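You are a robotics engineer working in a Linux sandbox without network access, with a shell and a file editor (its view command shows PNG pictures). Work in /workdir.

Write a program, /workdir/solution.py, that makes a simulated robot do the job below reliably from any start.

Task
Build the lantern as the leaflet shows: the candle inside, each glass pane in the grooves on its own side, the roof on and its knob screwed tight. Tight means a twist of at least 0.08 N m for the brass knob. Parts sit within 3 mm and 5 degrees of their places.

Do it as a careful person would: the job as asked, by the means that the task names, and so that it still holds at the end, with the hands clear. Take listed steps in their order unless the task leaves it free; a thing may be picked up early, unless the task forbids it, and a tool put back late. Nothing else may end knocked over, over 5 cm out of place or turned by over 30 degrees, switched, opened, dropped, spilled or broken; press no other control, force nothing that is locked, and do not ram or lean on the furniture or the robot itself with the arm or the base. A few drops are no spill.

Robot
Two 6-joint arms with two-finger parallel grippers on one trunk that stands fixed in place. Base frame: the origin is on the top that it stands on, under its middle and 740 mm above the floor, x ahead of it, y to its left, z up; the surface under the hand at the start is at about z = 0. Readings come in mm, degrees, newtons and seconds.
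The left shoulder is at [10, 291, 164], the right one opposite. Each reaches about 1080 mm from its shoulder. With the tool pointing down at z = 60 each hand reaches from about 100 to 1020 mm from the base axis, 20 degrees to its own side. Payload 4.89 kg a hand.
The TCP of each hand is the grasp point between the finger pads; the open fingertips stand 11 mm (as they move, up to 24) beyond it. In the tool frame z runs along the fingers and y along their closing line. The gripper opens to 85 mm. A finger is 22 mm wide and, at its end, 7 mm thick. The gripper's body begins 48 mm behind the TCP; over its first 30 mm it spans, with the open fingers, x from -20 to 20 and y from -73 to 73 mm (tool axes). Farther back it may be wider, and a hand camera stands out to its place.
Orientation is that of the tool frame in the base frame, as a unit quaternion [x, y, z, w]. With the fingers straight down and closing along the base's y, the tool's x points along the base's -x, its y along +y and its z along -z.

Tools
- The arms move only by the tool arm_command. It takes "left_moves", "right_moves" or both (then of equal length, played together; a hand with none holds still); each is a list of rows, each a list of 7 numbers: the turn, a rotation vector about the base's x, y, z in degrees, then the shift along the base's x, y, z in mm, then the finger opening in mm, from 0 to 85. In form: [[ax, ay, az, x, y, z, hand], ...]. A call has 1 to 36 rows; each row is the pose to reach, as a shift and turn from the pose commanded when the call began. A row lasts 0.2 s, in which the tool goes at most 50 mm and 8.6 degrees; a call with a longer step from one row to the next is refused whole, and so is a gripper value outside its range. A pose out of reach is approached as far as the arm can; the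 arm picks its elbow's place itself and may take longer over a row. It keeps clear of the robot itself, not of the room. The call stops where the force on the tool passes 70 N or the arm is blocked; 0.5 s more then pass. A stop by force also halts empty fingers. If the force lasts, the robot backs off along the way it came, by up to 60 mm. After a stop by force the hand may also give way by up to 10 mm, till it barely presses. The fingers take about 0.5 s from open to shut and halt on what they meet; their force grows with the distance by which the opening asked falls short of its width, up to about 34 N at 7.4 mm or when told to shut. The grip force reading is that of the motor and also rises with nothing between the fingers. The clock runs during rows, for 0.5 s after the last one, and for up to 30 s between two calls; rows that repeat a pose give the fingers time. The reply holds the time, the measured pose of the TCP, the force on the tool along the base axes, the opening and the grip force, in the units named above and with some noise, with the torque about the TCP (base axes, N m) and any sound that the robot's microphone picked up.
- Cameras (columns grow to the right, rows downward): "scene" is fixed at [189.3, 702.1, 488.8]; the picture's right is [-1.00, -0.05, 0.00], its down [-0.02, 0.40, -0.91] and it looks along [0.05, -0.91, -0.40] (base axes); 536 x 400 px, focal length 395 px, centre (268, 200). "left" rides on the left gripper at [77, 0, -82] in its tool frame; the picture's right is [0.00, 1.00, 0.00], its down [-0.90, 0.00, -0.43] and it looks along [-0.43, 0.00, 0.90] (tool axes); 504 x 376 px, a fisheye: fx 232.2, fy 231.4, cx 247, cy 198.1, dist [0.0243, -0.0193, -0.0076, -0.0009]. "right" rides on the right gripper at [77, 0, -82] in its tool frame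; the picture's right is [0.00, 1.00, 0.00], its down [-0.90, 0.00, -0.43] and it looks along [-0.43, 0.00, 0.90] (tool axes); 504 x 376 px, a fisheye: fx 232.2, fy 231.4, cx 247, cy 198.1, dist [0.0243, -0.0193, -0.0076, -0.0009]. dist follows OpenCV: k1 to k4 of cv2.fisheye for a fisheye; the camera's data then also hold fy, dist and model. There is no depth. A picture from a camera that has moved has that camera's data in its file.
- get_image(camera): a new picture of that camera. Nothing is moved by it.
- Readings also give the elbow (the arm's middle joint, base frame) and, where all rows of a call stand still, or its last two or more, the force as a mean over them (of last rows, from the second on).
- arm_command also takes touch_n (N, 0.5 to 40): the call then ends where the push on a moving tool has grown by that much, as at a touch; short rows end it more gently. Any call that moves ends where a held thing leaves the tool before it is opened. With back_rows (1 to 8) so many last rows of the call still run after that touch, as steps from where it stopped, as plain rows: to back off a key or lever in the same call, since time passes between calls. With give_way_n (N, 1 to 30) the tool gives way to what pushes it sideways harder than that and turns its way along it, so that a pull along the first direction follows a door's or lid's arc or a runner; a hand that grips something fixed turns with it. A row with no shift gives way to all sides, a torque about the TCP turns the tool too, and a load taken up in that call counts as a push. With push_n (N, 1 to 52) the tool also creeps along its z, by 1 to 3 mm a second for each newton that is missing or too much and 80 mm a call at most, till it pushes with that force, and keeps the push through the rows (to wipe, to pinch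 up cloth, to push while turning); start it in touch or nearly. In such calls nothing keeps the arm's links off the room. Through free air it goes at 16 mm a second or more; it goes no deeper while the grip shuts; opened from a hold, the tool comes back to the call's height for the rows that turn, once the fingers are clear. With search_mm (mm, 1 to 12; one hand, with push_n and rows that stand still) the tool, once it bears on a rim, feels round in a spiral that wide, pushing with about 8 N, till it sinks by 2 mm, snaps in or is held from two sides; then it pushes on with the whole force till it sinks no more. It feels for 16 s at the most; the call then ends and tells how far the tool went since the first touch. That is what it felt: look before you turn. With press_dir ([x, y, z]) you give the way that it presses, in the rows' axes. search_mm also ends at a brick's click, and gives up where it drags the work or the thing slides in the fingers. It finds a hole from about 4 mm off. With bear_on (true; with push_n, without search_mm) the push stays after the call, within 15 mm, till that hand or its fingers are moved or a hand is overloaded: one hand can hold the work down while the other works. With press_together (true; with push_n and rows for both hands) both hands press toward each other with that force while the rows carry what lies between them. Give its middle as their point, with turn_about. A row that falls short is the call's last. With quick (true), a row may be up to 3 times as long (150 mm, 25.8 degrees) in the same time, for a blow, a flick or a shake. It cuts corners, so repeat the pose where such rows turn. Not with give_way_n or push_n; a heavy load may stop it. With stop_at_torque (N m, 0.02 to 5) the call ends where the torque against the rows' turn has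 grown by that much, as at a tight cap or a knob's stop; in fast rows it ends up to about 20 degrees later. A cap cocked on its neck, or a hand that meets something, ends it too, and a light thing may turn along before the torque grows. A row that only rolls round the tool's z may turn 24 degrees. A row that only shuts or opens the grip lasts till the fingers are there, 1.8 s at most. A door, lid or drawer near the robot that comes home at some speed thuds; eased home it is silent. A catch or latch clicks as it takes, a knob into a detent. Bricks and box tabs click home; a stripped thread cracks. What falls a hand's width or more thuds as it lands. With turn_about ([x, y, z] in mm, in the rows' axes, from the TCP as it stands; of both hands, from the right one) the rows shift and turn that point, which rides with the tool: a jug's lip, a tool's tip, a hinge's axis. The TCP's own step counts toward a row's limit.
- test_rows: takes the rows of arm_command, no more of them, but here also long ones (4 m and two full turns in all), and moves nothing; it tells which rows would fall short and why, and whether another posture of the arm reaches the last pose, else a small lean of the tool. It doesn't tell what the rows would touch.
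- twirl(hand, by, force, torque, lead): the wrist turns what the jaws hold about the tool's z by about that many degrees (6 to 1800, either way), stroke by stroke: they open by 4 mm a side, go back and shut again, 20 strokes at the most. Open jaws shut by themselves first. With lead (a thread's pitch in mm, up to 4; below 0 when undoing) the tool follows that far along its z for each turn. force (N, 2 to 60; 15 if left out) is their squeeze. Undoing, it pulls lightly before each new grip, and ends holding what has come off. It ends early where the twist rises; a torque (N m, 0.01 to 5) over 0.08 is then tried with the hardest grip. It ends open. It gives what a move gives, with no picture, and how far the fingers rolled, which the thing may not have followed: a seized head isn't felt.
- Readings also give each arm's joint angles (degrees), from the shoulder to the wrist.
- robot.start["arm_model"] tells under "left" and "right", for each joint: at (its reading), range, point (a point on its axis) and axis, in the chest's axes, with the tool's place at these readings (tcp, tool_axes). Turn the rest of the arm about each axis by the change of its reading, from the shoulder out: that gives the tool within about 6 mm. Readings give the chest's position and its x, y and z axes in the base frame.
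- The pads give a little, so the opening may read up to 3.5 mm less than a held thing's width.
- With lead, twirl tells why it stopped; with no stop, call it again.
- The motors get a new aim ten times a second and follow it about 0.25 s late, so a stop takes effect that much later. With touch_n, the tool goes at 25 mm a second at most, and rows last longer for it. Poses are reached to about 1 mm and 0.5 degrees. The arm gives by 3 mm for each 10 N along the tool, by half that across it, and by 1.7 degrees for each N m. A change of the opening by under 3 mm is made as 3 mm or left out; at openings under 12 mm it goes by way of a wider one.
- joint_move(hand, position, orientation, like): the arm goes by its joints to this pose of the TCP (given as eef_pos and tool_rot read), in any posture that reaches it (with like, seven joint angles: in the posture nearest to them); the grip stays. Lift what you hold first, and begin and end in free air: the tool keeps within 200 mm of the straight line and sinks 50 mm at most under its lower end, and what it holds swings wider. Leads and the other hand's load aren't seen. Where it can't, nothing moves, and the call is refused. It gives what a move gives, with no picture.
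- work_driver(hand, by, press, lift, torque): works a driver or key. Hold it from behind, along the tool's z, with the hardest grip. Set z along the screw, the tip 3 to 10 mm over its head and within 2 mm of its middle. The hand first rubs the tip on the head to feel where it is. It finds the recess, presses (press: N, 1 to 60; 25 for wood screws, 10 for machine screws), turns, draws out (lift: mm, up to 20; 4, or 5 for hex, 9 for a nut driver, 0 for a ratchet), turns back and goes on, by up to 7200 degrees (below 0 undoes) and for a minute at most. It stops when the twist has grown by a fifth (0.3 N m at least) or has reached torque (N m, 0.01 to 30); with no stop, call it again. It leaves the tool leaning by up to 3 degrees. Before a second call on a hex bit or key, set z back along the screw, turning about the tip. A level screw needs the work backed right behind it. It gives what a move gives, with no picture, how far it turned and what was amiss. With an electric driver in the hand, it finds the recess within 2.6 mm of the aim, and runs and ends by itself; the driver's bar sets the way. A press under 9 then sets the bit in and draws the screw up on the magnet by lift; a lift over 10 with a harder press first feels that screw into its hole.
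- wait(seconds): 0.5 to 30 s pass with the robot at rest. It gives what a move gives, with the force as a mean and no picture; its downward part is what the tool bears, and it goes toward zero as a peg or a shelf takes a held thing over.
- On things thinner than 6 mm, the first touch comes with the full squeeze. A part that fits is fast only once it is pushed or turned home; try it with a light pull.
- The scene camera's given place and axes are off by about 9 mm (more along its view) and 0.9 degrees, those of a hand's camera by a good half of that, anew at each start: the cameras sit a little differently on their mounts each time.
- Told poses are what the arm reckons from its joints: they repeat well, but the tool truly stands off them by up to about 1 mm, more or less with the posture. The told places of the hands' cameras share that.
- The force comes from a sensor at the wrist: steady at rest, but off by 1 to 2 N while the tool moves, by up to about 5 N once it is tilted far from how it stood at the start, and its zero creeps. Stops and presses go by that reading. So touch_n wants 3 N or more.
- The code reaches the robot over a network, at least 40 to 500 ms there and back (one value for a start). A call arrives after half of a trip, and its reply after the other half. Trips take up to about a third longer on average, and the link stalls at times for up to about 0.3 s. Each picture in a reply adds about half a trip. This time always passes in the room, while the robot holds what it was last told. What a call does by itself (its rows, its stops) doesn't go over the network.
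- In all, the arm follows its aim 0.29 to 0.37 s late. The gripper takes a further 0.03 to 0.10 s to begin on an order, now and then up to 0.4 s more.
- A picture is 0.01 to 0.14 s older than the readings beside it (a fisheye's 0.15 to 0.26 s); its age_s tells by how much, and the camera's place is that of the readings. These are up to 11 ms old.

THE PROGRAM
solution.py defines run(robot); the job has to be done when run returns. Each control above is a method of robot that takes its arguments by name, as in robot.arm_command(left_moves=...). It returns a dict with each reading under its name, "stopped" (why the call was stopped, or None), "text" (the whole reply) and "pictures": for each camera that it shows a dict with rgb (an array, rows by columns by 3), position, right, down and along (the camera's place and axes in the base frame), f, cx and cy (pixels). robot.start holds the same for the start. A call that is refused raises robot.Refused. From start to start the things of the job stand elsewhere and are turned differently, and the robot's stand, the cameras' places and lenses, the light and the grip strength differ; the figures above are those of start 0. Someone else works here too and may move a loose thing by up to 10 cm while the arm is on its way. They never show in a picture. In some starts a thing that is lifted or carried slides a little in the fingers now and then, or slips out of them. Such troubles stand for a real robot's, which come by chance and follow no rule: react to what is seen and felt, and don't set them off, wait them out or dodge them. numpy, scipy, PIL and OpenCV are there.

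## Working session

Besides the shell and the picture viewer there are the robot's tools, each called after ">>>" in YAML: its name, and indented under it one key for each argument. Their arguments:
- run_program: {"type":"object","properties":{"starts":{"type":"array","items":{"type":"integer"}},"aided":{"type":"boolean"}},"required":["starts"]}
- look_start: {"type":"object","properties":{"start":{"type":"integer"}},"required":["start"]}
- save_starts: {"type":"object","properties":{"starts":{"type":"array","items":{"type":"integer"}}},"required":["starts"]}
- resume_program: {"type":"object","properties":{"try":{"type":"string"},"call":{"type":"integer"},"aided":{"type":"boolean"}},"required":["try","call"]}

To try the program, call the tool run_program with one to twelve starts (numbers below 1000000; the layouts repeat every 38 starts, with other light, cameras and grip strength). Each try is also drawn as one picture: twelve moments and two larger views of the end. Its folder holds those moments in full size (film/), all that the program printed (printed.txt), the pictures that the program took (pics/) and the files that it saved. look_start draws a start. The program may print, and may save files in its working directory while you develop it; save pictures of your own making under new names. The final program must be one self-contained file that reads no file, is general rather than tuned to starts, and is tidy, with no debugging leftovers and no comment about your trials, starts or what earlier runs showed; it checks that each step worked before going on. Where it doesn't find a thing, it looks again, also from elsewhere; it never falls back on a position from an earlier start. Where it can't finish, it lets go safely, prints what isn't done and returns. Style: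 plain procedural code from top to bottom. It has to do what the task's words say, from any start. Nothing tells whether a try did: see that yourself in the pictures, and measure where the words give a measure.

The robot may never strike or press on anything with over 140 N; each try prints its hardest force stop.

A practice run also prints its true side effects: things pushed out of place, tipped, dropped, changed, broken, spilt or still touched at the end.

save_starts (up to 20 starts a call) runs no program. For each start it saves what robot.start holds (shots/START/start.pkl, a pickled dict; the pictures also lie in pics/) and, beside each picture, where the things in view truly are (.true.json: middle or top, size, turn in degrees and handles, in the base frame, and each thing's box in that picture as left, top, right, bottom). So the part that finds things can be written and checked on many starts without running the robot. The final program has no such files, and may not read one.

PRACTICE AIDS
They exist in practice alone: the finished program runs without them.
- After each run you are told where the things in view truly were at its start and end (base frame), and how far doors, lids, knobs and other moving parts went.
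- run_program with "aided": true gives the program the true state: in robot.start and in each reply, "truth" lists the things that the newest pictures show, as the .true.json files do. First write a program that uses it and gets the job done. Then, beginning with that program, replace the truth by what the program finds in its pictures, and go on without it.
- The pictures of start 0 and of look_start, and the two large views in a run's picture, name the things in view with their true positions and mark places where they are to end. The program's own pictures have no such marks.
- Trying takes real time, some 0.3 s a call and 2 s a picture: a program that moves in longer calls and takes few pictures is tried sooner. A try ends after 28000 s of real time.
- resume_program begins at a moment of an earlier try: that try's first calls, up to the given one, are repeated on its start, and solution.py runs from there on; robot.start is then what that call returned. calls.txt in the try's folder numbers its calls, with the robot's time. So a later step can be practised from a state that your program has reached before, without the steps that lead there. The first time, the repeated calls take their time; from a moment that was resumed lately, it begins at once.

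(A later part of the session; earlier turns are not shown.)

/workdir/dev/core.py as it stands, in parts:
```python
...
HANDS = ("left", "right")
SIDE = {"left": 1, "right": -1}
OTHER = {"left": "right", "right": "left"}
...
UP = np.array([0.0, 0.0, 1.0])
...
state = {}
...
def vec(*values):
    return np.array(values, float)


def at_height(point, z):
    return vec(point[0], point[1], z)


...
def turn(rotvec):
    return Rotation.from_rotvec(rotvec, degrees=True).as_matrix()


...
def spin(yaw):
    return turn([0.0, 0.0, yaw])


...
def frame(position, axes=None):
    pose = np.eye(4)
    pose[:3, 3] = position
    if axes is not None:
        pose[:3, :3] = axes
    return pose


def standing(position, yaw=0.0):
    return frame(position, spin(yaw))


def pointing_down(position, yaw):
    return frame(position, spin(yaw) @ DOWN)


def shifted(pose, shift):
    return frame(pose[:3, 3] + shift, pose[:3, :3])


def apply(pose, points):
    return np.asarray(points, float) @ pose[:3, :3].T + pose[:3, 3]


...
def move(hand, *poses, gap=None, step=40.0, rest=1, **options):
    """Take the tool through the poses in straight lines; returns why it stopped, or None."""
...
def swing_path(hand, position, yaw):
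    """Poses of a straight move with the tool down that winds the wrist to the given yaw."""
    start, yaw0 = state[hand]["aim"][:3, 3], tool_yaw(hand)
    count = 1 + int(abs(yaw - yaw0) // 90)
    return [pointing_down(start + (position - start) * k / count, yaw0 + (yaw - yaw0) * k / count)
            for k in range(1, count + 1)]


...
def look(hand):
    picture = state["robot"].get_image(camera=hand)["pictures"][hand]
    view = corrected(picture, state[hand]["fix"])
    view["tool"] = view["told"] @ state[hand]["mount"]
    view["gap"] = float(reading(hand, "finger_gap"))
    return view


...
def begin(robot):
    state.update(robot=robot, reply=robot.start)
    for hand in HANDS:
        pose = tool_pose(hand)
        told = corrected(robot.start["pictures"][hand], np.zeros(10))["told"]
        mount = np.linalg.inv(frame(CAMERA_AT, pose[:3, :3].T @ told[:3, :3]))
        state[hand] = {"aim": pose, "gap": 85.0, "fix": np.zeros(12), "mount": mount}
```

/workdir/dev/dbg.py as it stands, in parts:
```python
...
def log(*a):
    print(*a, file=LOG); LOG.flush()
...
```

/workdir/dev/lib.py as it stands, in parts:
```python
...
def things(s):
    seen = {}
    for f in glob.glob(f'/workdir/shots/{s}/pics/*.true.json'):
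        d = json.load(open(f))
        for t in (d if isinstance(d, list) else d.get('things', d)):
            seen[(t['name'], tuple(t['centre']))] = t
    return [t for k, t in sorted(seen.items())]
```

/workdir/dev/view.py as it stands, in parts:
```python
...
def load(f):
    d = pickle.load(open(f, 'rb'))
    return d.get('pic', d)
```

View /workdir/tmp/a.png

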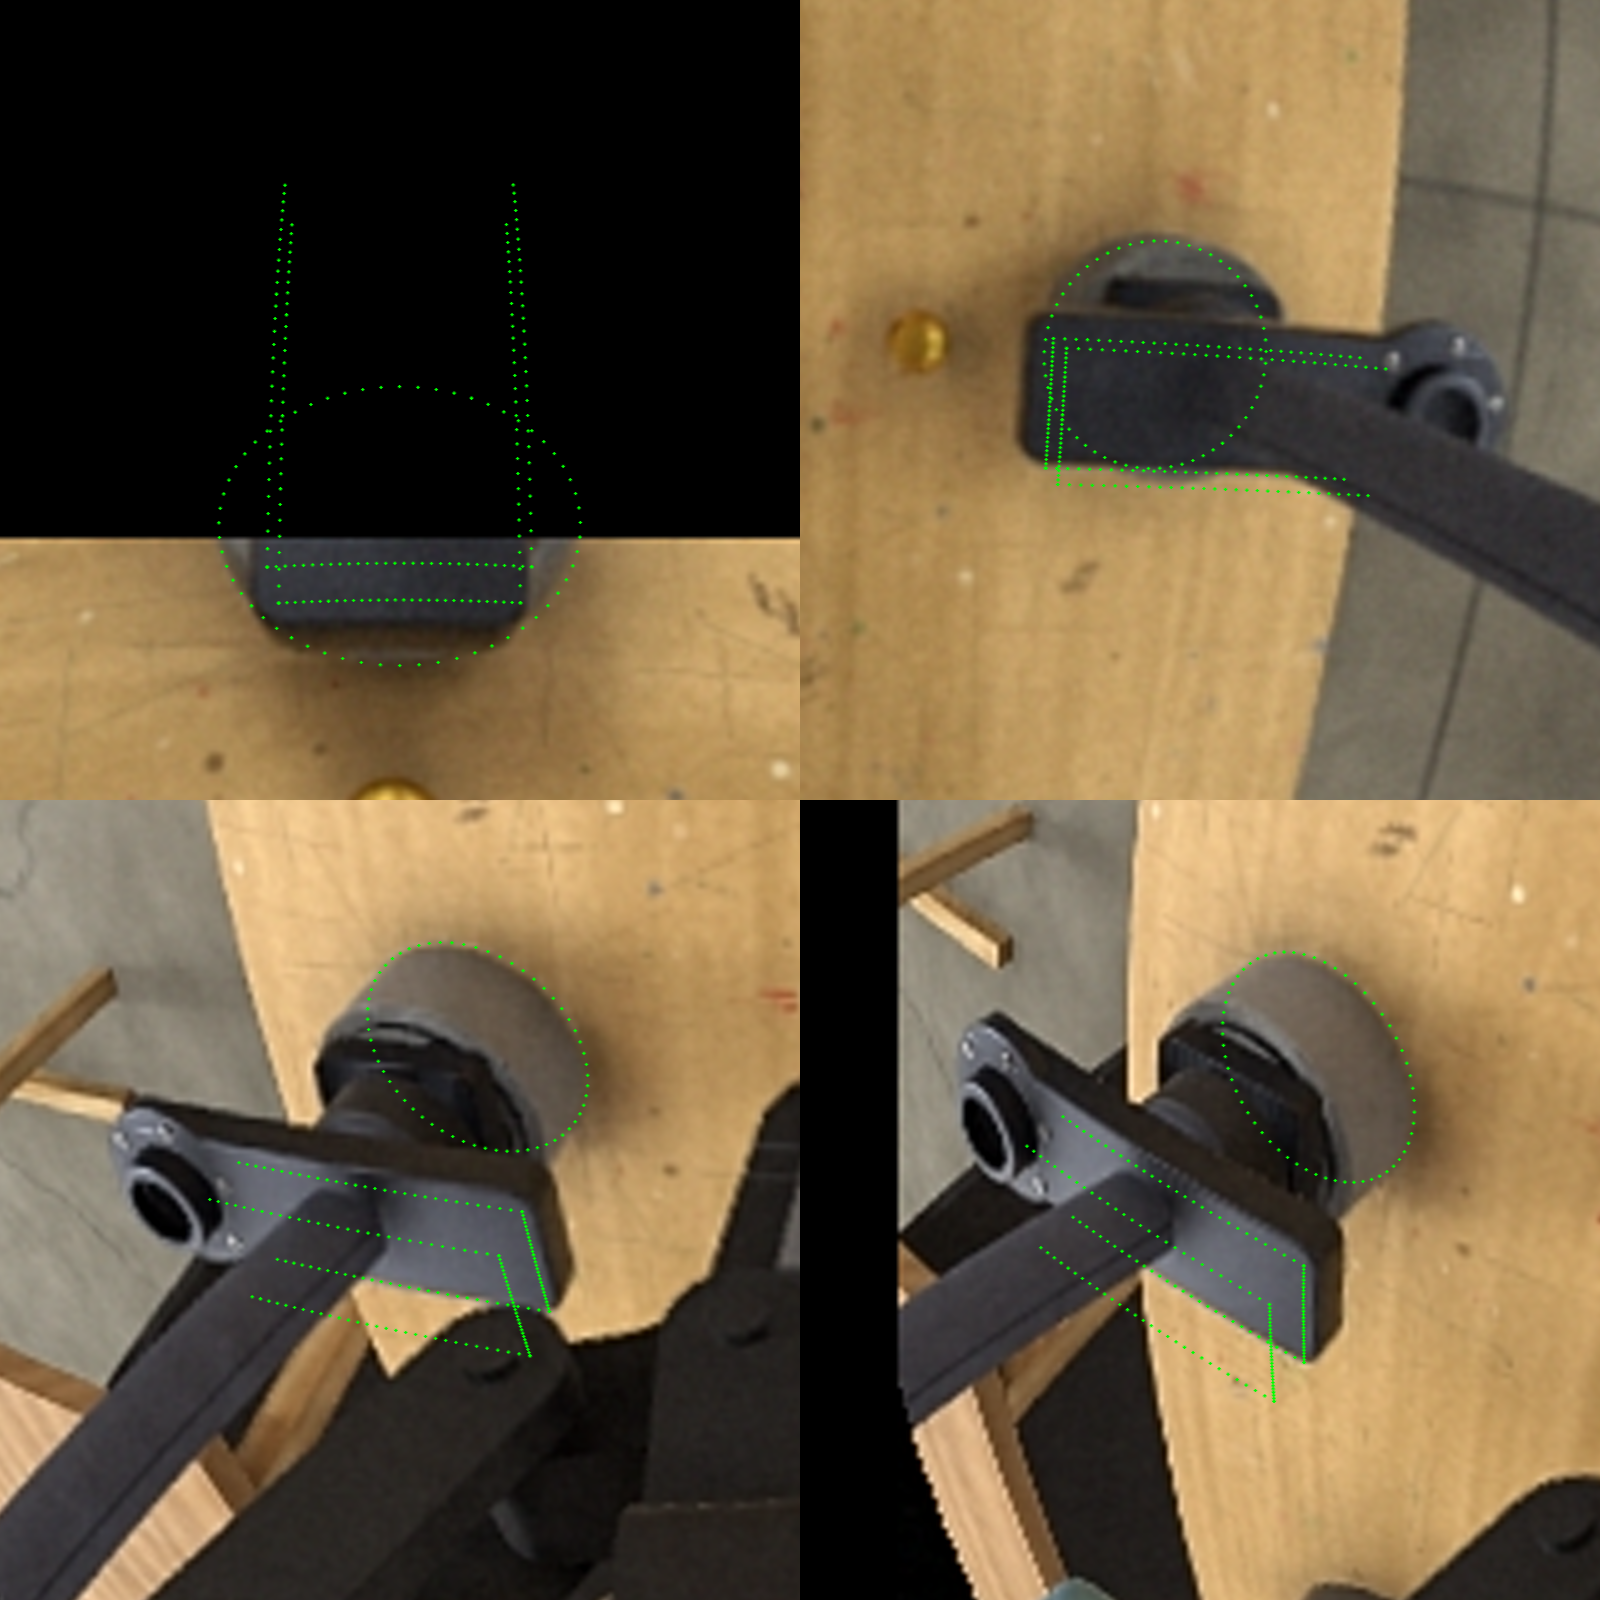

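```bash
cd /workdir
cat > dev/plan.py <<'E'

# ---------------------------------------------------------------- keeping clear

BLOCKS = {"base": [(60, 60, 0, 22)], "candle": [(17, 17, 0, 33)], "knob": [(12, 12, 0, 26)],
          "roof": [(60, 60, 0, 14), (35, 35, 0, 26), (13, 13, 0, 64)], "post": [(8, 8, 0, 130)],
          "pane": [(41, 2, 0, 108)], "rack": [(95, 32, 0, 22)], "tray": [(108, 30, 0, 20)],
          "leaflet": [(210, 165, -130, 0)]}
STAND = [(frame([0, 0, 0]), (48, 48, 0, 60)), (frame([0, 0, 0]), (76, 27, 60, 112)),
         (frame([0, 0, 100], turn([0, -15, 0])), (22, 15, 0, 800))]


def kind(name):
    return "pane" if name in PANES else name.split()[0]


def arm_points(hand, poses):
    """Shoulder, elbow, wrist points and sideways direction for tool poses, and how far inside its range the arm is."""
    side, shoulder = SIDE[hand], state[hand]["shoulder"]
    along = poses[:, :3, 2]
    wrist = poses[:, :3, 3] - 242 * along
    offset = wrist - shoulder
    radius = np.hypot(offset[:, 0], offset[:, 1])
    azimuth = np.arctan2(offset[:, 1], offset[:, 0]) + side * np.arcsin(np.minimum(1, 134 / radius))
    ahead = np.stack([np.cos(azimuth), np.sin(azimuth), 0 * azimuth], 1)
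    inward = side * np.cross(ahead, UP)
    link = side * np.cross(inward, along)
    bent = np.linalg.norm(link, axis=1)
    link /= bent[:, None] + 1e-9
    forearm = wrist - 100 * link - 134 * inward
    span = np.linalg.norm(forearm - shoulder, axis=1)
    rise = np.arctan2(forearm[:, 2] - shoulder[2], ((forearm - shoulder) * ahead).sum(1))
    rise += np.arccos(np.clip((span ** 2 + 425 ** 2 - 392 ** 2) / (850 * span), -1, 1))
    elbow = shoulder + 425 * (np.cos(rise)[:, None] * ahead + np.sin(rise)[:, None] * UP)
    roll = np.degrees(np.arccos(np.clip(-(poses[:, :3, 0] * link).sum(1), -1, 1)))
    slack = np.min([radius - 155, 812 - span, span - 150, 3 * (171 - roll), 200 * (bent - 0.3),
                    3 * (110 - np.degrees(np.abs(azimuth)))], 0)
    return shoulder + 0 * elbow, elbow, forearm, wrist, inward, slack


def beads(a, b, radius, count):
    """Spheres (x, y, z, radius) strung from a to b."""
    centres = np.stack([a + (b - a) * t for t in np.linspace(0, 1, count)], -2)
    return np.concatenate([centres, np.full(centres.shape[:-1] + (1,), float(radius))], -1)


def hand_spheres(gap):
    tips = 24 - 13 * (gap / 85) ** 2
    spheres = [(0, 0, -122, 40), (0, 0, -160, 42), (0, 0, -200, 42), (80, 0, -88, 27), (52, 0, -120, 20), (0, 0, -70, 22)]
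    for side in (-1, 1):
        spheres += [(x, side * (gap / 2 + 5), z, 6) for x in (-5, 5) for z in (tips - 6, tips - 18)]
        spheres += [(0, side * (gap / 2 + 12), -18, 14), (0, side * (gap / 4 + 33), -45, 19), (0, side * 45, -72, 22),
                    (0, side * 22, -85, 24)]
    return np.array(spheres, float)


def arm_spheres(hand, poses, gap, load=()):
    """Spheres around the shoulder, the rest of the arm and the hand with its load, and the arm's slack."""
    shoulder, elbow, forearm, wrist, inward, slack = arm_points(hand, poses)
    upper = np.concatenate([beads(shoulder - 120 * UP, shoulder, 68, 4),
                            beads(shoulder + 55 * inward, shoulder + 165 * inward, 62, 4),
                            beads(shoulder + 138 * inward, elbow + 138 * inward, 54, 9)], 1)
    lower = np.concatenate([beads(elbow + 20 * inward, elbow + 150 * inward, 58, 3), beads(elbow, forearm, 46, 9),
                            beads(forearm, forearm + 134 * inward, 46, 4), beads(forearm + 134 * inward, wrist, 46, 3)], 1)
    local = np.concatenate([hand_spheres(gap), np.reshape(load, (-1, 4))])
    tool = np.repeat(local[None], len(poses), 0)
    tool[..., :3] = np.einsum("nij,kj->nki", poses[:, :3, :3], local[:, :3]) + poses[:, None, :3, 3]
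    return upper, lower, tool, slack


def blocks(without=()):
    return [(pose, size) for name, pose in state["things"].items() if name not in without
            for size in BLOCKS[kind(name)]] + STAND


def from_blocks(spheres, listed):
    """Least distance of each row of spheres from the blocks."""
    least = np.full(spheres.shape[:-1], np.inf)
    for pose, (x, y, low, high) in listed:
        local = (spheres[..., :3] - pose[:3, 3]) @ pose[:3, :3] - [0, 0, (low + high) / 2]
        least = np.minimum(least, np.linalg.norm(np.maximum(np.abs(local) - [x, y, (high - low) / 2], 0), axis=-1))
    return (least - spheres[..., 3]).min(-1)


def from_spheres(a, b):
    apart = np.linalg.norm(a[:, :, None, :3] - b[:, None, :, :3], axis=-1)
    return (apart - a[:, :, None, 3] - b[:, None, :, 3]).min((1, 2))


def clearance(hand, poses, gap, without=(), load=(), other=None):
    """How much room is left at each pose; below zero it is out of reach or touches something."""
    poses = np.array(poses)
    upper, lower, tool, slack = arm_spheres(hand, poses, gap, load)
    other = state[OTHER[hand]]["aim"] if other is None else other
    neighbour = np.concatenate(arm_spheres(OTHER[hand], other[None], 85)[:3], 1)
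    arm = np.concatenate([upper[:, 4:], lower], 1)
    return np.min([slack, from_blocks(arm, blocks()) - 4, from_blocks(tool, blocks(without)),
                   from_spheres(tool, upper) - 18, from_spheres(np.concatenate([arm, tool], 1), neighbour) - 20], 0)


def parked(hand):
    return pointing_down([190, 170 * SIDE[hand], 640], 0)
E
cat > dev/feas.py <<'E'
from lib import *
import core
PANES = ("red", "yellow", "green", "blue")
exec(open('/workdir/dev/plan.py').read())
def world(s):
    T = things(s); W = {}
    for t in T:
        c, y = vec(*t['centre']), t['yaw']; n = t['name']
        if n == 'lantern base': W['base'] = standing(at_height(c, 0), y)
        if n == 'battery candle': W['candle'] = standing(at_height(c, 0), y)
        if n == 'brass knob': W['knob'] = standing(at_height(c, 0), y)
        if n == 'copper roof': W['roof'] = standing(at_height(c, 0), y)
        if n == 'post holder':
            W['rack'] = standing(at_height(c, 0), y)
            for i in range(4): W[f'post {i}'] = standing(apply(W['rack'], vec(-72 + 48 * i, 0, 6)), y + 180 + 90 * (i % 2))
        if n == 'lantern leaflet': W['leaflet'] = standing(c, y) @ frame([0, 0, 0], turn([54, 0, 0]))
    H = sorted([t for t in T if t['name'] == 'pane holder'], key=lambda t: t['centre'][0])
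    for i, (t, names) in enumerate(zip(H, (('green', 'red'), ('yellow', 'blue')))):
        W[f'tray {i}'] = standing(at_height(t['centre'], 0), t['yaw'])
        for n, x in zip(names, (-57, 57)): W[n] = standing(apply(W[f'tray {i}'], vec(x, 0, 6)), t['yaw'])
    return W
def grip(z, yaw, tilt=0): return pointing_down([0, 0, z], yaw) @ frame([0, 0, 0], turn([0, tilt, 0]))
if __name__ == '__main__':
  for h in HANDS: state[h] = {'shoulder': vec(60, 420 * SIDE[h], 164)}
  for h in HANDS: state[h]['aim'] = parked(h)
  for s in range(38):
    W = state['things'] = world(s); out = []
    if len(W) < 16: print(s, 'missing', len(W)); 
    def best(name, z, yaws, targets, gap, lift):
        res = {}
        for tilt in (0, -15, 15, -30):
            for h in HANDS:
                b = -99
                for y in yaws:
                    g = grip(z, y, tilt); p = W[name] @ g
                    c1 = clearance(h, [shifted(p, UP * d) for d in (0, 25, 50, lift)], gap, [name, 'tray 0', 'tray 1', 'rack'] if kind(name) in ('pane', 'post') else [name]).min()
                    if c1 <= b: continue
                    wo = [n for n in W if (kind(n) in ('post', 'pane', 'base', 'roof', 'candle') and np.linalg.norm(W[n][:2, 3] - W['base'][:2, 3]) < 70) or n == name]
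                    c2 = max(clearance(h, [shifted(t @ g, UP * d) for d in (0, 50, 120)], gap, wo).min() for t in targets)
                    b = max(b, min(c1, c2))
                res[h] = b
            if max(res.values()) > 3: break
        h = max(res, key=res.get)
        if tilt or res[h] < 10: out.append(f"{name}: tilt {tilt} L{res['left']:.0f} R{res['right']:.0f}")
        W[name] = targets[0]
    B = W['base']
    if 'candle' in W: best('candle', 30, range(0, 360, 30), [B @ standing([0, 0, 22], a) for a in range(0, 360, 30)], 55, 100)
    for i in range(4): best(f'post {i}', 118, [90 * (i % 2), 90 * (i % 2) + 180], [B @ standing(spin(90 * i) @ vec(-45, -45, 4), 90 * i)], 34, 140)
    bestk = None
    import copy
    W0 = dict(W); o0 = list(out); allo = []
    for k in range(4):
        W.update(W0); out[:] = []
        for i, n in enumerate(PANES):
            if n in W: best(n, 102, [0, 180], [B @ standing(spin(90 * (i + k)) @ vec(0, -45, 22), 90 * (i + k) + f) for f in (0, 180)], 24, 150)
        allo.append(list(out))
    out[:] = o0 + min(allo, key=len) + [str([len(a) for a in allo])]
    best('roof', 55, range(0, 360, 90), [B @ standing([0, 0, 130], a) for a in range(0, 360, 90)], 50, 170)
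    if 'knob' in W: best('knob', 29, range(0, 360, 30), [B @ standing([0, 0, 182], a) for a in range(0, 360, 90)], 45, 150)
    print(s, out)
E
cd dev && time python3 feas.py
```

```text
0 missing 13
0 ['[0, 0, 0, 0]']
1 missing 13
1 ['[0, 0, 0, 0]']
2 missing 13
2 ['[0, 0, 0, 0]']
3 missing 13
3 ['[0, 0, 0, 0]']
4 missing 13
4 ['[0, 0, 0, 0]']
5 ['green: tilt 0 L-49 R8', '[1, 1, 1, 1]']
6 missing 13
6 ['[0, 0, 0, 0]']
7 missing 13
7 ['[0, 0, 0, 0]']
8 ['[0, 0, 0, 0]']
9 missing 10
9 ['[0, 0, 0, 0]']
10 ['[0, 0, 0, 0]']
11 ['green: tilt -15 L15 R39', '[1, 1, 1, 1]']
12 missing 13
12 ['[0, 0, 0, 0]']
13 ['yellow: tilt -15 L15 R31', 'green: tilt -15 L4 R3', '[2, 2, 2, 2]', 'knob: tilt 0 L6 R6']
14 ['green: tilt -30 L-5 R3', '[1, 1, 1, 1]', 'roof: tilt 0 L4 R-14']
15 missing 13
15 ['[0, 0, 0, 0]']
16 ['[0, 0, 0, 0]']
17 missing 13
17 ['[0, 0, 0, 0]']
18 ['[0, 0, 0, 0]']
19 ['[0, 0, 0, 0]', 'knob: tilt 0 L8 R8']
20 ['[0, 0, 0, 0]']
21 missing 13
21 ['[0, 0, 0, 0]']
22 ['[0, 0, 0, 0]']
23 ['[0, 0, 0, 0]']
24 missing 13
24 ['[0, 0, 0, 0]']
25 missing 13
25 ['post 3: tilt -30 L-6 R-6', '[0, 0, 0, 0]', 'roof: tilt -15 L13 R51']
26 missing 13
26 ['[0, 0, 0, 0]']
27 missing 13
27 ['[0, 0, 0, 0]']
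28 ['[0, 0, 0, 0]', 'knob: tilt -15 L8 R8']
29 missing 12
29 ['[0, 0, 0, 0]']
30 missing 12
30 ['[0, 0, 0, 0]']
31 ['yellow: tilt 0 L10 R-21', 'green: tilt -15 L15 R31', '[2, 2, 2, 2]']
32 ['green: tilt 0 L-8 R4', '[1, 1, 1, 1]']
33 missing 13
33 ['[0, 0, 0, 0]']
34 missing 13
34 ['candle: tilt -15 L-10 R44', '[0, 0, 0, 0]']
35 missing 13
35 ['[0, 0, 0, 0]', 'roof: tilt -15 L12 R16']
36 ['[0, 0, 0, 0]']
37 ['[0, 0, 0, 0]', 'roof: tilt -15 L8 R8']
real	0m18.586s
user	0m18.411s
sys	0m0.133s
```

```bash
cd /workdir && df -h . | tail -1; python3 - <<'E'
import pickle,numpy as np
for h,s in (('left',1),('right',-1)):
    P=np.array([pickle.load(open(f'shots/{i}/start.pkl','rb'))[h+'_eef_pos'] for i in range(38)])
    J=np.array([pickle.load(open(f'shots/{i}/start.pkl','rb'))[h+'_joint angles'] for i in range(38)])
    print(h,P.min(0),P.max(0),np.hypot(P[:,0]-60,P[:,1]-420*s).max(),J[:,0].min(),J[:,0].max())
E
cat > dev/e5.py <<'E'
def run(robot):
    begin(robot)
    seen = {}
    def note(r):
        for t in r.get('truth', []): seen[(t['name'], round(t['centre'][0] / 20), round(t['centre'][1] / 20))] = t
    gi = robot.get_image
    class W:
        def __getattr__(self, k): return getattr(robot, k)
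        def get_image(self, camera):
            r = gi(camera=camera); state['last_truth'] = r.get('truth'); return r
    state['robot'] = W()
    def snap(h, p, y):
        r = move(h, *swing_path(h, vec(*p), y), rest=2)
        if r: log('short', h, p, y, r)
        v = look(h); v['truth'] = state['last_truth']; v['hand'] = h; v['other'] = state[OTHER[h]]['aim']; return v
    for h in HANDS: move(h, shifted(state[h]['aim'], UP * max(0, 330 - state[h]['aim'][2, 3])))
    move('right', pointing_down(vec(330, -250, 400), 0), pointing_down(vec(190, -170, 640), 0))
    out = {}
    for h in HANDS:
        s = SIDE[h]
        views = [snap(h, p, y) for p, y in (((330, s * 100, 340), 0), ((300, s * 100, 260), s * 110), ((300, s * 100, 200), 0), ((300, s * 100, 200), -s * 110), ((300, 0, 200), 0))]
        if h == 'right':
            views += [snap(h, p, y) for p, y in (((200, 0, 330), 0), ((330, -280, 300), 0), ((280, 200, 330), 0))]
        out[h] = views
        move(h, *swing_path(h, vec(280, 120 * s, 380), 0), pointing_down(vec(190, 170 * s, 640), 0))
    pickle.dump(out, open('survey.pkl', 'wb'))
E
cat dev/core.py dev/dbg.py dev/e5.py > solution.py
```

```text
/dev/vda        252G  1.8G   80G   3% /
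left [302.5   3.  222.2] [658.3 541.8 349.4] 652.5191568069093 -36.0 27.9
right [ 387.8 -511.2  243.8] [653.6  47.1 350. ] 648.3808294513341 -35.3 38.8
```

>>> run_program:
  starts: [38,39,40,41,42,43,44,45,46,47,48,49]
  aided: true

```text
start 38: the program ran to its end; ended at 60 s after 31 calls; force stops 0; side effects: none; picture: runs/011_start38/film.png
truly, at the start (base frame, mm): lantern base middle [328.0, -80.0, 15.0], turned -77.0 degrees; grooved post middle [401.0, -240.0, 71.0], turned 82.0 degrees; grooved post middle [394.0, -288.0, 71.0], turned 172.0 degrees; grooved post middle [387.0, -335.0, 71.0], turned 82.0 degrees; grooved post middle [380.0, -383.0, 71.0], turned 172.0 degrees; battery candle middle [198.0, -81.0, 17.0], turned 165.0 degrees; glass pane middle [130.0, 69.0, 60.0], turned -91.0 degrees; glass pane middle [255.0, 194.0, 60.0], turned -75.0 degrees; glass pane middle [132.0, 183.0, 60.0], turned -91.0 degrees; glass pane middle [287.0, 85.0, 60.0], turned -75.0 degrees; copper roof middle [213.0, -368.0, 32.0], turned -139.0 degrees; brass knob middle [397.0, -447.0, 13.0], turned 119.0 degrees; lantern leaflet middle [601.0, -19.0, 133.0], turned -98.0 degrees; post holder middle [390.0, -312.0, 11.0], turned -98.0 degrees; pane holder middle [271.0, 139.0, 10.0], turned -75.0 degrees
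truly, at the end (base frame, mm): lantern base middle [328.0, -80.0, 15.0], turned -77.0 degrees; grooved post middle [401.0, -240.0, 71.0], turned 82.0 degrees; grooved post middle [394.0, -288.0, 71.0], turned 172.0 degrees; grooved post middle [387.0, -335.0, 71.0], turned 82.0 degrees; grooved post middle [380.0, -383.0, 71.0], turned 172.0 degrees; battery candle middle [198.0, -81.0, 17.0], turned 165.0 degrees; glass pane middle [130.0, 69.0, 60.0], turned -91.0 degrees; glass pane middle [255.0, 194.0, 60.0], turned -75.0 degrees; glass pane middle [132.0, 183.0, 60.0], turned -91.0 degrees; glass pane middle [287.0, 85.0, 60.0], turned -75.0 degrees; copper roof middle [213.0, -368.0, 32.0], turned -139.0 degrees; brass knob middle [397.0, -447.0, 13.0], turned 119.0 degrees

start 39: the program ran to its end; ended at 74 s after 31 calls; force stops 0; side effects: none; picture: runs/011_start39/film.png
truly, at the start (base frame, mm): lantern base middle [231.0, -83.0, 15.0], turned -30.0 degrees; grooved post middle [403.0, -126.0, 71.0], turned 107.0 degrees; grooved post middle [417.0, -172.0, 71.0], turned -163.0 degrees; grooved post middle [432.0, -218.0, 71.0], turned 107.0 degrees; grooved post middle [446.0, -263.0, 71.0], turned -163.0 degrees; battery candle middle [424.0, -51.0, 17.0], turned -78.0 degrees; glass pane middle [301.0, 323.0, 60.0], turned -98.0 degrees; glass pane middle [289.0, 209.0, 60.0], turned -98.0 degrees; copper roof middle [240.0, -268.0, 32.0], turned -124.0 degrees; brass knob middle [327.0, 77.0, 13.0], turned -52.0 degrees; lantern leaflet middle [641.0, -62.0, 133.0], turned -93.0 degrees; post holder middle [424.0, -195.0, 11.0], turned -73.0 degrees; pane holder middle [295.0, 266.0, 10.0], turned -98.0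 degrees; pane holder middle [173.0, 129.0, 10.0], turned -84.0 degrees
truly, at the end (base frame, mm): lantern base middle [231.0, -83.0, 15.0], turned -30.0 degrees; grooved post middle [403.0, -126.0, 71.0], turned 107.0 degrees; grooved post middle [417.0, -172.0, 71.0], turned -163.0 degrees; grooved post middle [432.0, -218.0, 71.0], turned 107.0 degrees; grooved post middle [446.0, -263.0, 71.0], turned -163.0 degrees; battery candle middle [424.0, -51.0, 17.0], turned -78.0 degrees; glass pane middle [181.0, 72.0, 60.0], turned -84.0 degrees; glass pane middle [301.0, 323.0, 60.0], turned -98.0 degrees; glass pane middle [168.0, 186.0, 60.0], turned -84.0 degrees; glass pane middle [289.0, 209.0, 60.0], turned -98.0 degrees; copper roof middle [240.0, -268.0, 32.0], turned -124.0 degrees; brass knob middle [327.0, 77.0, 13.0], turned -52.0 degrees

start 40: the program ran to its end; ended at 61 s after 31 calls; force stops 0; side effects: none; picture: runs/011_start40/film.png
truly, at the start (base frame, mm): lantern base middle [368.0, -22.0, 15.0], turned -86.0 degrees; grooved post middle [316.0, -148.0, 71.0], turned 128.0 degrees; grooved post middle [346.0, -185.0, 71.0], turned -142.0 degrees; grooved post middle [375.0, -223.0, 71.0], turned 128.0 degrees; grooved post middle [405.0, -261.0, 71.0], turned -142.0 degrees; glass pane middle [164.0, 259.0, 60.0], turned -103.0 degrees; glass pane middle [327.0, 224.0, 60.0], turned -110.0 degrees; glass pane middle [190.0, 370.0, 60.0], turned -103.0 degrees; glass pane middle [292.0, 116.0, 60.0], turned -110.0 degrees; copper roof middle [184.0, -227.0, 32.0], turned 175.0 degrees; lantern leaflet middle [596.0, 18.0, 133.0], turned -98.0 degrees; post holder middle [360.0, -204.0, 11.0], turned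 -52.0 degrees
truly, at the end (base frame, mm): lantern base middle [368.0, -22.0, 15.0], turned -86.0 degrees; grooved post middle [316.0, -148.0, 71.0], turned 128.0 degrees; grooved post middle [346.0, -185.0, 71.0], turned -142.0 degrees; grooved post middle [375.0, -223.0, 71.0], turned 128.0 degrees; grooved post middle [405.0, -261.0, 71.0], turned -142.0 degrees; battery candle middle [163.0, 48.0, 17.0], turned -11.0 degrees; glass pane middle [164.0, 259.0, 60.0], turned -103.0 degrees; glass pane middle [327.0, 224.0, 60.0], turned -110.0 degrees; glass pane middle [190.0, 370.0, 60.0], turned -103.0 degrees; glass pane middle [292.0, 116.0, 60.0], turned -110.0 degrees; copper roof middle [184.0, -227.0, 32.0], turned 175.0 degrees; brass knob middle [49.0, 115.0, 13.0], turned 80.0 degrees

start 41: the program ran to its end; ended at 63 s after 31 calls; force stops 0; side effects: none; picture: runs/011_start41/film.png
truly, at the start (base frame, mm): lantern base middle [216.0, 68.0, 15.0], turned 129.0 degrees; grooved post middle [397.0, -56.0, 71.0], turned 101.0 degrees; grooved post middle [406.0, -103.0, 71.0], turned -169.0 degrees; grooved post middle [415.0, -150.0, 71.0], turned 101.0 degrees; grooved post middle [425.0, -197.0, 71.0], turned -169.0 degrees; battery candle middle [442.0, 117.0, 17.0], turned 39.0 degrees; glass pane middle [277.0, 264.0, 60.0], turned -67.0 degrees; glass pane middle [412.0, 351.0, 60.0], turned -102.0 degrees; glass pane middle [232.0, 369.0, 60.0], turned -67.0 degrees; glass pane middle [390.0, 239.0, 60.0], turned -102.0 degrees; copper roof middle [248.0, -169.0, 32.0], turned -97.0 degrees; brass knob middle [360.0, 114.0, 13.0], turned -32.0 degrees; lantern leaflet middle [634.0, -38.0, 133.0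], turned -80.0 degrees; post holder middle [411.0, -126.0, 11.0], turned -79.0 degrees; pane holder middle [401.0, 295.0, 10.0], turned -102.0 degrees; picture slat middle [415.0, 835.0, 54.0], turned -90.0 degrees
truly, at the end (base frame, mm): lantern base middle [216.0, 68.0, 15.0], turned 129.0 degrees; grooved post middle [397.0, -56.0, 71.0], turned 101.0 degrees; grooved post middle [406.0, -103.0, 71.0], turned -169.0 degrees; grooved post middle [415.0, -150.0, 71.0], turned 101.0 degrees; grooved post middle [425.0, -197.0, 71.0], turned -169.0 degrees; battery candle middle [442.0, 117.0, 17.0], turned 39.0 degrees; glass pane middle [277.0, 264.0, 60.0], turned -67.0 degrees; glass pane middle [412.0, 351.0, 60.0], turned -102.0 degrees; glass pane middle [232.0, 369.0, 60.0], turned -67.0 degrees; glass pane middle [390.0, 239.0, 60.0], turned -102.0 degrees; copper roof middle [248.0, -169.0, 32.0], turned -97.0 degrees; brass knob middle [360.0, 114.0, 13.0], turned -32.0 degrees

start 42: the program ran to its end; ended at 63 s after 31 calls; force stops 0; side effects: none; picture: runs/011_start42/film.png
truly, at the start (base frame, mm): lantern base middle [184.0, -25.0, 15.0], turned 136.0 degrees; grooved post middle [391.0, -66.0, 71.0], turned 83.0 degrees; grooved post middle [385.0, -114.0, 71.0], turned 173.0 degrees; grooved post middle [379.0, -162.0, 71.0], turned 83.0 degrees; grooved post middle [374.0, -209.0, 71.0], turned 173.0 degrees; battery candle middle [436.0, 36.0, 17.0], turned -73.0 degrees; glass pane middle [195.0, 245.0, 60.0], turned -91.0 degrees; glass pane middle [396.0, 362.0, 60.0], turned -89.0 degrees; glass pane middle [198.0, 359.0, 60.0], turned -91.0 degrees; glass pane middle [401.0, 248.0, 60.0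], turned -89.0 degrees; copper roof middle [147.0, -232.0, 32.0], turned -154.0 degrees; brass knob middle [340.0, -294.0, 13.0], turned 127.0 degrees; lantern leaflet middle [641.0, 45.0, 133.0], turned -84.0 degrees; post holder middle [382.0, -138.0, 11.0], turned -97.0 degrees; pane holder middle [399.0, 305.0, 10.0], turned -89.0 degrees
truly, at the end (base frame, mm): lantern base middle [184.0, -25.0, 15.0], turned 136.0 degrees; grooved post middle [391.0, -66.0, 71.0], turned 83.0 degrees; grooved post middle [385.0, -114.0, 71.0], turned 173.0 degrees; grooved post middle [379.0, -162.0, 71.0], turned 83.0 degrees; grooved post middle [374.0, -209.0, 71.0], turned 173.0 degrees; battery candle middle [436.0, 36.0, 17.0], turned -73.0 degrees; glass pane middle [195.0, 245.0, 60.0], turned -91.0 degrees; glass pane middle [396.0, 362.0, 60.0], turned -89.0 degrees; glass pane middle [198.0, 359.0, 60.0], turned -91.0 degrees; glass pane middle [401.0, 248.0, 60.0], turned -89.0 degrees; copper roof middle [147.0, -232.0, 32.0], turned -154.0 degrees; brass knob middle [340.0, -294.0, 13.0], turned 127.0 degrees

start 43: the program ran to its end; ended at 69 s after 31 calls; force stops 0; side effects: none; picture: runs/011_start43/film.png
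truly, at the start (base frame, mm): lantern base middle [299.0, 53.0, 15.0], turned -172.0 degrees; grooved post middle [380.0, -121.0, 71.0], turned 101.0 degrees; grooved post middle [389.0, -168.0, 71.0], turned -169.0 degrees; grooved post middle [398.0, -215.0, 71.0], turned 101.0 degrees; grooved post middle [407.0, -262.0, 71.0], turned -169.0 degrees; battery candle middle [240.0, -140.0, 17.0], turned -114.0 degrees; glass pane middle [163.0, 166.0, 60.0], turned -71.0 degrees; glass pane middle [277.0, 309.0, 60.0], turned -94.0 degrees; glass pane middle [130.0, 275.0, 60.0], turned -71.0 degrees; glass pane middle [271.0, 195.0, 60.0], turned -94.0 degrees; copper roof middle [188.0, -287.0, 32.0], turned 137.0 degrees; brass knob middle [402.0, 108.0, 13.0], turned 67.0 degrees; lantern leaflet middle [593.0, 27.0, 133.0], turned -79.0 degrees; pane holder middle [274.0, 252.0, 10.0], turned -94.0 degrees; post holder middle [394.0, -192.0, 11.0], turned -79.0 degrees; pane holder middle [146.0, 220.0, 10.0], turned -71.0 degrees
truly, at the end (base frame, mm): lantern base middle [299.0, 53.0, 15.0], turned -172.0 degrees; grooved post middle [380.0, -121.0, 71.0], turned 101.0 degrees; grooved post middle [389.0, -168.0, 71.0], turned -169.0 degrees; grooved post middle [398.0, -215.0, 71.0], turned 101.0 degrees; grooved post middle [407.0, -262.0, 71.0], turned -169.0 degrees; battery candle middle [240.0, -140.0, 17.0], turned -114.0 degrees; glass pane middle [163.0, 166.0, 60.0], turned -71.0 degrees; glass pane middle [277.0, 309.0, 60.0], turned -94.0 degrees; glass pane middle [130.0, 275.0, 60.0], turned -71.0 degrees; glass pane middle [271.0, 195.0, 60.0], turned -94.0 degrees; copper roof middle [188.0, -287.0, 32.0], turned 137.0 degrees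; brass knob middle [402.0, 108.0, 13.0], turned 67.0 degrees

start 44: the program ran to its end; ended at 62 s after 31 calls; force stops 0; side effects: none; picture: runs/011_start44/film.png
truly, at the start (base frame, mm): lantern base middle [277.0, -13.0, 15.0], turned 125.0 degrees; grooved post middle [423.0, -75.0, 71.0], turned 93.0 degrees; grooved post middle [426.0, -123.0, 71.0], turned -177.0 degrees; grooved post middle [429.0, -171.0, 71.0], turned 93.0 degrees; grooved post middle [431.0, -219.0, 71.0], turned -177.0 degrees; battery candle middle [402.0, 82.0, 17.0], turned -93.0 degrees; glass pane middle [199.0, 235.0, 60.0], turned -88.0 degrees; glass pane middle [289.0, 336.0, 60.0], turned -83.0 degrees; glass pane middle [195.0, 349.0, 60.0], turned -88.0 degrees; glass pane middle [306.0, 223.0, 60.0], turned -83.0 degrees; copper roof middle [206.0, -240.0, 32.0], turned 27.0 degrees; brass knob middle [381.0, 200.0, 13.0], turned -54.0 degrees; lantern leaflet middle [619.0, 143.0, 133.0], turned -82.0 degrees; post holder middle [427.0, -147.0, 11.0], turned -87.0 degrees; pane holder middle [297.0, 280.0, 10.0], turned -83.0 degrees
truly, at the end (base frame, mm): lantern base middle [277.0, -13.0, 15.0], turned 125.0 degrees; grooved post middle [423.0, -75.0, 71.0], turned 93.0 degrees; grooved post middle [426.0, -123.0, 71.0], turned -177.0 degrees; grooved post middle [429.0, -171.0, 71.0], turned 93.0 degrees; grooved post middle [431.0, -219.0, 71.0], turned -177.0 degrees; battery candle middle [402.0, 82.0, 17.0], turned -93.0 degrees; glass pane middle [199.0, 235.0, 60.0], turned -88.0 degrees; glass pane middle [289.0, 336.0, 60.0], turned -83.0 degrees; glass pane middle [195.0, 349.0, 60.0], turned -88.0 degrees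; glass pane middle [306.0, 223.0, 60.0], turned -83.0 degrees; copper roof middle [206.0, -240.0, 32.0], turned 27.0 degrees; brass knob middle [381.0, 200.0, 13.0], turned -54.0 degrees

start 45: the program ran to its end; ended at 64 s after 31 calls; force stops 0; side effects: none; picture: runs/011_start45/film.png
truly, at the start (base frame, mm): lantern base middle [357.0, -20.0, 15.0], turned -117.0 degrees; grooved post middle [380.0, -220.0, 71.0], turned 67.0 degrees; grooved post middle [361.0, -265.0, 71.0], turned 157.0 degrees; grooved post middle [342.0, -309.0, 71.0], turned 67.0 degrees; grooved post middle [323.0, -353.0, 71.0], turned 157.0 degrees; battery candle middle [164.0, -45.0, 17.0], turned -176.0 degrees; glass pane middle [202.0, 78.0, 60.0], turned -58.0 degrees; glass pane middle [323.0, 272.0, 60.0], turned -54.0 degrees; glass pane middle [142.0, 175.0, 60.0], turned -58.0 degrees; glass pane middle [391.0, 181.0, 60.0], turned -54.0 degrees; copper roof middle [117.0, -212.0, 32.0], turned 45.0 degrees; brass knob middle [109.0, -30.0, 13.0], turned -160.0 degrees; lantern leaflet middle [620.0, 9.0, 133.0], turned -78.0 degrees; post holder middle [351.0, -287.0, 11.0], turned -113.0 degrees; pane holder middle [357.0, 226.0, 10.0], turned -54.0 degrees
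truly, at the end (base frame, mm): lantern base middle [357.0, -20.0, 15.0], turned -117.0 degrees; grooved post middle [380.0, -220.0, 71.0], turned 67.0 degrees; grooved post middle [361.0, -265.0, 71.0], turned 157.0 degrees; grooved post middle [342.0, -309.0, 71.0], turned 67.0 degrees; grooved post middle [323.0, -353.0, 71.0], turned 157.0 degrees; battery candle middle [164.0, -45.0, 17.0], turned -176.0 degrees; glass pane middle [202.0, 78.0, 60.0], turned -58.0 degrees; glass pane middle [323.0, 272.0, 60.0], turned -54.0 degrees; glass pane middle [142.0, 175.0, 60.0], turned -58.0 degrees; glass pane middle [391.0, 181.0, 60.0], turned -54.0 degrees; copper roof middle [117.0, -212.0, 32.0], turned 45.0 degrees; brass knob middle [109.0, -30.0, 13.0], turned -160.0 degrees

start 46: the program ran to its end; ended at 72 s after 31 calls; force stops 0; side effects: none; picture: runs/011_start46/film.png
truly, at the start (base frame, mm): lantern base middle [257.0, 10.0, 15.0], turned 3.0 degrees; grooved post middle [365.0, -178.0, 71.0], turned 93.0 degrees; grooved post middle [368.0, -225.0, 71.0], turned -177.0 degrees; grooved post middle [371.0, -273.0, 71.0], turned 93.0 degrees; grooved post middle [374.0, -321.0, 71.0], turned -177.0 degrees; battery candle middle [281.0, -101.0, 17.0], turned 22.0 degrees; glass pane middle [268.0, 212.0, 60.0], turned -62.0 degrees; glass pane middle [397.0, 267.0, 60.0], turned -77.0 degrees; glass pane middle [215.0, 312.0, 60.0], turned -62.0 degrees; glass pane middle [426.0, 156.0, 60.0], turned -77.0 degrees; copper roof middle [198.0, -242.0, 32.0], turned 17.0 degrees; brass knob middle [444.0, -138.0, 13.0], turned -143.0 degrees; lantern leaflet middle [644.0, 44.0, 133.0], turned -84.0 degrees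; pane holder middle [411.0, 211.0, 10.0], turned -77.0 degrees; post holder middle [369.0, -249.0, 11.0], turned -87.0 degrees
truly, at the end (base frame, mm): lantern base middle [257.0, 10.0, 15.0], turned 3.0 degrees; grooved post middle [365.0, -178.0, 71.0], turned 93.0 degrees; grooved post middle [368.0, -225.0, 71.0], turned -177.0 degrees; grooved post middle [371.0, -273.0, 71.0], turned 93.0 degrees; grooved post middle [374.0, -321.0, 71.0], turned -177.0 degrees; battery candle middle [281.0, -101.0, 17.0], turned 22.0 degrees; glass pane middle [268.0, 212.0, 60.0], turned -62.0 degrees; glass pane middle [397.0, 267.0, 60.0], turned -77.0 degrees; glass pane middle [215.0, 312.0, 60.0], turned -62.0 degrees; glass pane middle [426.0, 156.0, 60.0], turned -77.0 degrees; copper roof middle [198.0, -242.0, 32.0], turned 17.0 degrees; brass knob middle [444.0, -138.0, 13.0], turned -143.0 degrees

start 47: the program ran to its end; ended at 61 s after 31 calls; force stops 0; side effects: none; picture: runs/011_start47/film.png
truly, at the start (base frame, mm): lantern base middle [358.0, 46.0, 15.0], turned 107.0 degrees; grooved post middle [414.0, -136.0, 71.0], turned 72.0 degrees; grooved post middle [399.0, -182.0, 71.0], turned 162.0 degrees; grooved post middle [385.0, -228.0, 71.0], turned 72.0 degrees; grooved post middle [370.0, -274.0, 71.0], turned 162.0 degrees; battery candle middle [164.0, 77.0, 17.0], turned 48.0 degrees; glass pane middle [186.0, 179.0, 60.0], turned -101.0 degrees; glass pane middle [334.0, 316.0, 60.0], turned -97.0 degrees; glass pane middle [208.0, 290.0, 60.0], turned -101.0 degrees; glass pane middle [323.0, 203.0, 60.0], turned -97.0 degrees; copper roof middle [95.0, -164.0, 32.0], turned -151.0 degrees;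 brass knob middle [239.0, 20.0, 13.0], turned 85.0 degrees; lantern leaflet middle [609.0, 56.0, 133.0], turned -82.0 degrees; post holder middle [392.0, -205.0, 11.0], turned -108.0 degrees; pane holder middle [329.0, 260.0, 10.0], turned -97.0 degrees
truly, at the end (base frame, mm): lantern base middle [358.0, 46.0, 15.0], turned 107.0 degrees; grooved post middle [414.0, -136.0, 71.0], turned 72.0 degrees; grooved post middle [399.0, -182.0, 71.0], turned 162.0 degrees; grooved post middle [385.0, -228.0, 71.0], turned 72.0 degrees; grooved post middle [370.0, -274.0, 71.0], turned 162.0 degrees; battery candle middle [164.0, 77.0, 17.0], turned 48.0 degrees; glass pane middle [186.0, 179.0, 60.0], turned -101.0 degrees; glass pane middle [334.0, 316.0, 60.0], turned -97.0 degrees; glass pane middle [208.0, 290.0, 60.0], turned -101.0 degrees; glass pane middle [323.0, 203.0, 60.0], turned -97.0 degrees; copper roof middle [95.0, -164.0, 32.0], turned -151.0 degrees; brass knob middle [239.0, 20.0, 13.0], turned 85.0 degrees

start 48: the program ran to its end; ended at 67 s after 31 calls; force stops 0; side effects: none; picture: runs/011_start48/film.png
truly, at the start (base frame, mm): lantern base middle [262.0, 1.0, 15.0], turned -101.0 degrees; grooved post middle [350.0, -159.0, 71.0], turned 110.0 degrees; grooved post middle [367.0, -204.0, 71.0], turned -160.0 degrees; grooved post middle [383.0, -249.0, 71.0], turned 110.0 degrees; grooved post middle [400.0, -294.0, 71.0], turned -160.0 degrees; battery candle middle [380.0, 26.0, 17.0], turned 0.0 degrees; glass pane middle [188.0, 261.0, 60.0], turned -110.0 degrees; glass pane middle [386.0, 303.0, 60.0], turned -95.0 degrees; glass pane middle [227.0, 368.0, 60.0], turned -110.0 degrees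; glass pane middle [378.0, 189.0, 60.0], turned -95.0 degrees; copper roof middle [232.0, -245.0, 32.0], turned 93.0 degrees; brass knob middle [403.0, -45.0, 13.0], turned 6.0 degrees; lantern leaflet middle [578.0, 129.0, 133.0], turned -94.0 degrees; pane holder middle [382.0, 246.0, 10.0], turned -95.0 degrees; post holder middle [375.0, -227.0, 11.0], turned -70.0 degrees
truly, at the end (base frame, mm): lantern base middle [262.0, 1.0, 15.0], turned -101.0 degrees; grooved post middle [350.0, -159.0, 71.0], turned 110.0 degrees; grooved post middle [367.0, -204.0, 71.0], turned -160.0 degrees; grooved post middle [383.0, -249.0, 71.0], turned 110.0 degrees; grooved post middle [400.0, -294.0, 71.0], turned -160.0 degrees; battery candle middle [380.0, 26.0, 17.0], turned 0.0 degrees; glass pane middle [188.0, 261.0, 60.0], turned -110.0 degrees; glass pane middle [386.0, 303.0, 60.0], turned -95.0 degrees; glass pane middle [227.0, 368.0, 60.0], turned -110.0 degrees; glass pane middle [378.0, 189.0, 60.0], turned -95.0 degrees; copper roof middle [232.0, -245.0, 32.0], turned 93.0 degrees; brass knob middle [403.0, -45.0, 13.0], turned 6.0 degrees

start 49: the program ran to its end; ended at 65 s after 31 calls; force stops 0; side effects: none; picture: runs/011_start49/film.png
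truly, at the start (base frame, mm): lantern base middle [170.0, 163.0, 15.0], turned 142.0 degrees; grooved post middle [326.0, -62.0, 71.0], turned 93.0 degrees; grooved post middle [329.0, -110.0, 71.0], turned -177.0 degrees; grooved post middle [332.0, -158.0, 71.0], turned 93.0 degrees; grooved post middle [334.0, -206.0, 71.0], turned -177.0 degrees; battery candle middle [398.0, -294.0, 17.0], turned -16.0 degrees; glass pane middle [277.0, 319.0, 60.0], turned -88.0 degrees; glass pane middle [404.0, 251.0, 60.0], turned -109.0 degrees; glass pane middle [273.0, 433.0, 60.0], turned -88.0 degrees; glass pane middle [369.0, 143.0, 60.0], turned -109.0 degrees; copper roof middle [139.0, -122.0, 32.0], turned 133.0 degrees; brass knob middle [378.0, 32.0, 13.0], turned -63.0 degrees; lantern leaflet middle [600.0, 126.0, 133.0], turned -98.0 degrees; pane holder middle [387.0, 197.0, 10.0], turned -109.0 degrees; pane holder middle [274.0, 376.0, 10.0], turned -88.0 degrees; post holder middle [330.0, -134.0, 11.0], turned -87.0 degrees
truly, at the end (base frame, mm): lantern base middle [170.0, 163.0, 15.0], turned 142.0 degrees; grooved post middle [326.0, -62.0, 71.0], turned 93.0 degrees; grooved post middle [329.0, -110.0, 71.0], turned -177.0 degrees; grooved post middle [332.0, -158.0, 71.0], turned 93.0 degrees; grooved post middle [334.0, -206.0, 71.0], turned -177.0 degrees; battery candle middle [398.0, -294.0, 17.0], turned -16.0 degrees; glass pane middle [277.0, 319.0, 60.0], turned -88.0 degrees; glass pane middle [404.0, 251.0, 60.0], turned -109.0 degrees; glass pane middle [273.0, 433.0, 60.0], turned -88.0 degrees; glass pane middle [369.0, 143.0, 60.0], turned -109.0 degrees; copper roof middle [139.0, -122.0, 32.0], turned 133.0 degrees;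 brass knob middle [378.0, 32.0, 13.0], turned -63.0 degrees
```

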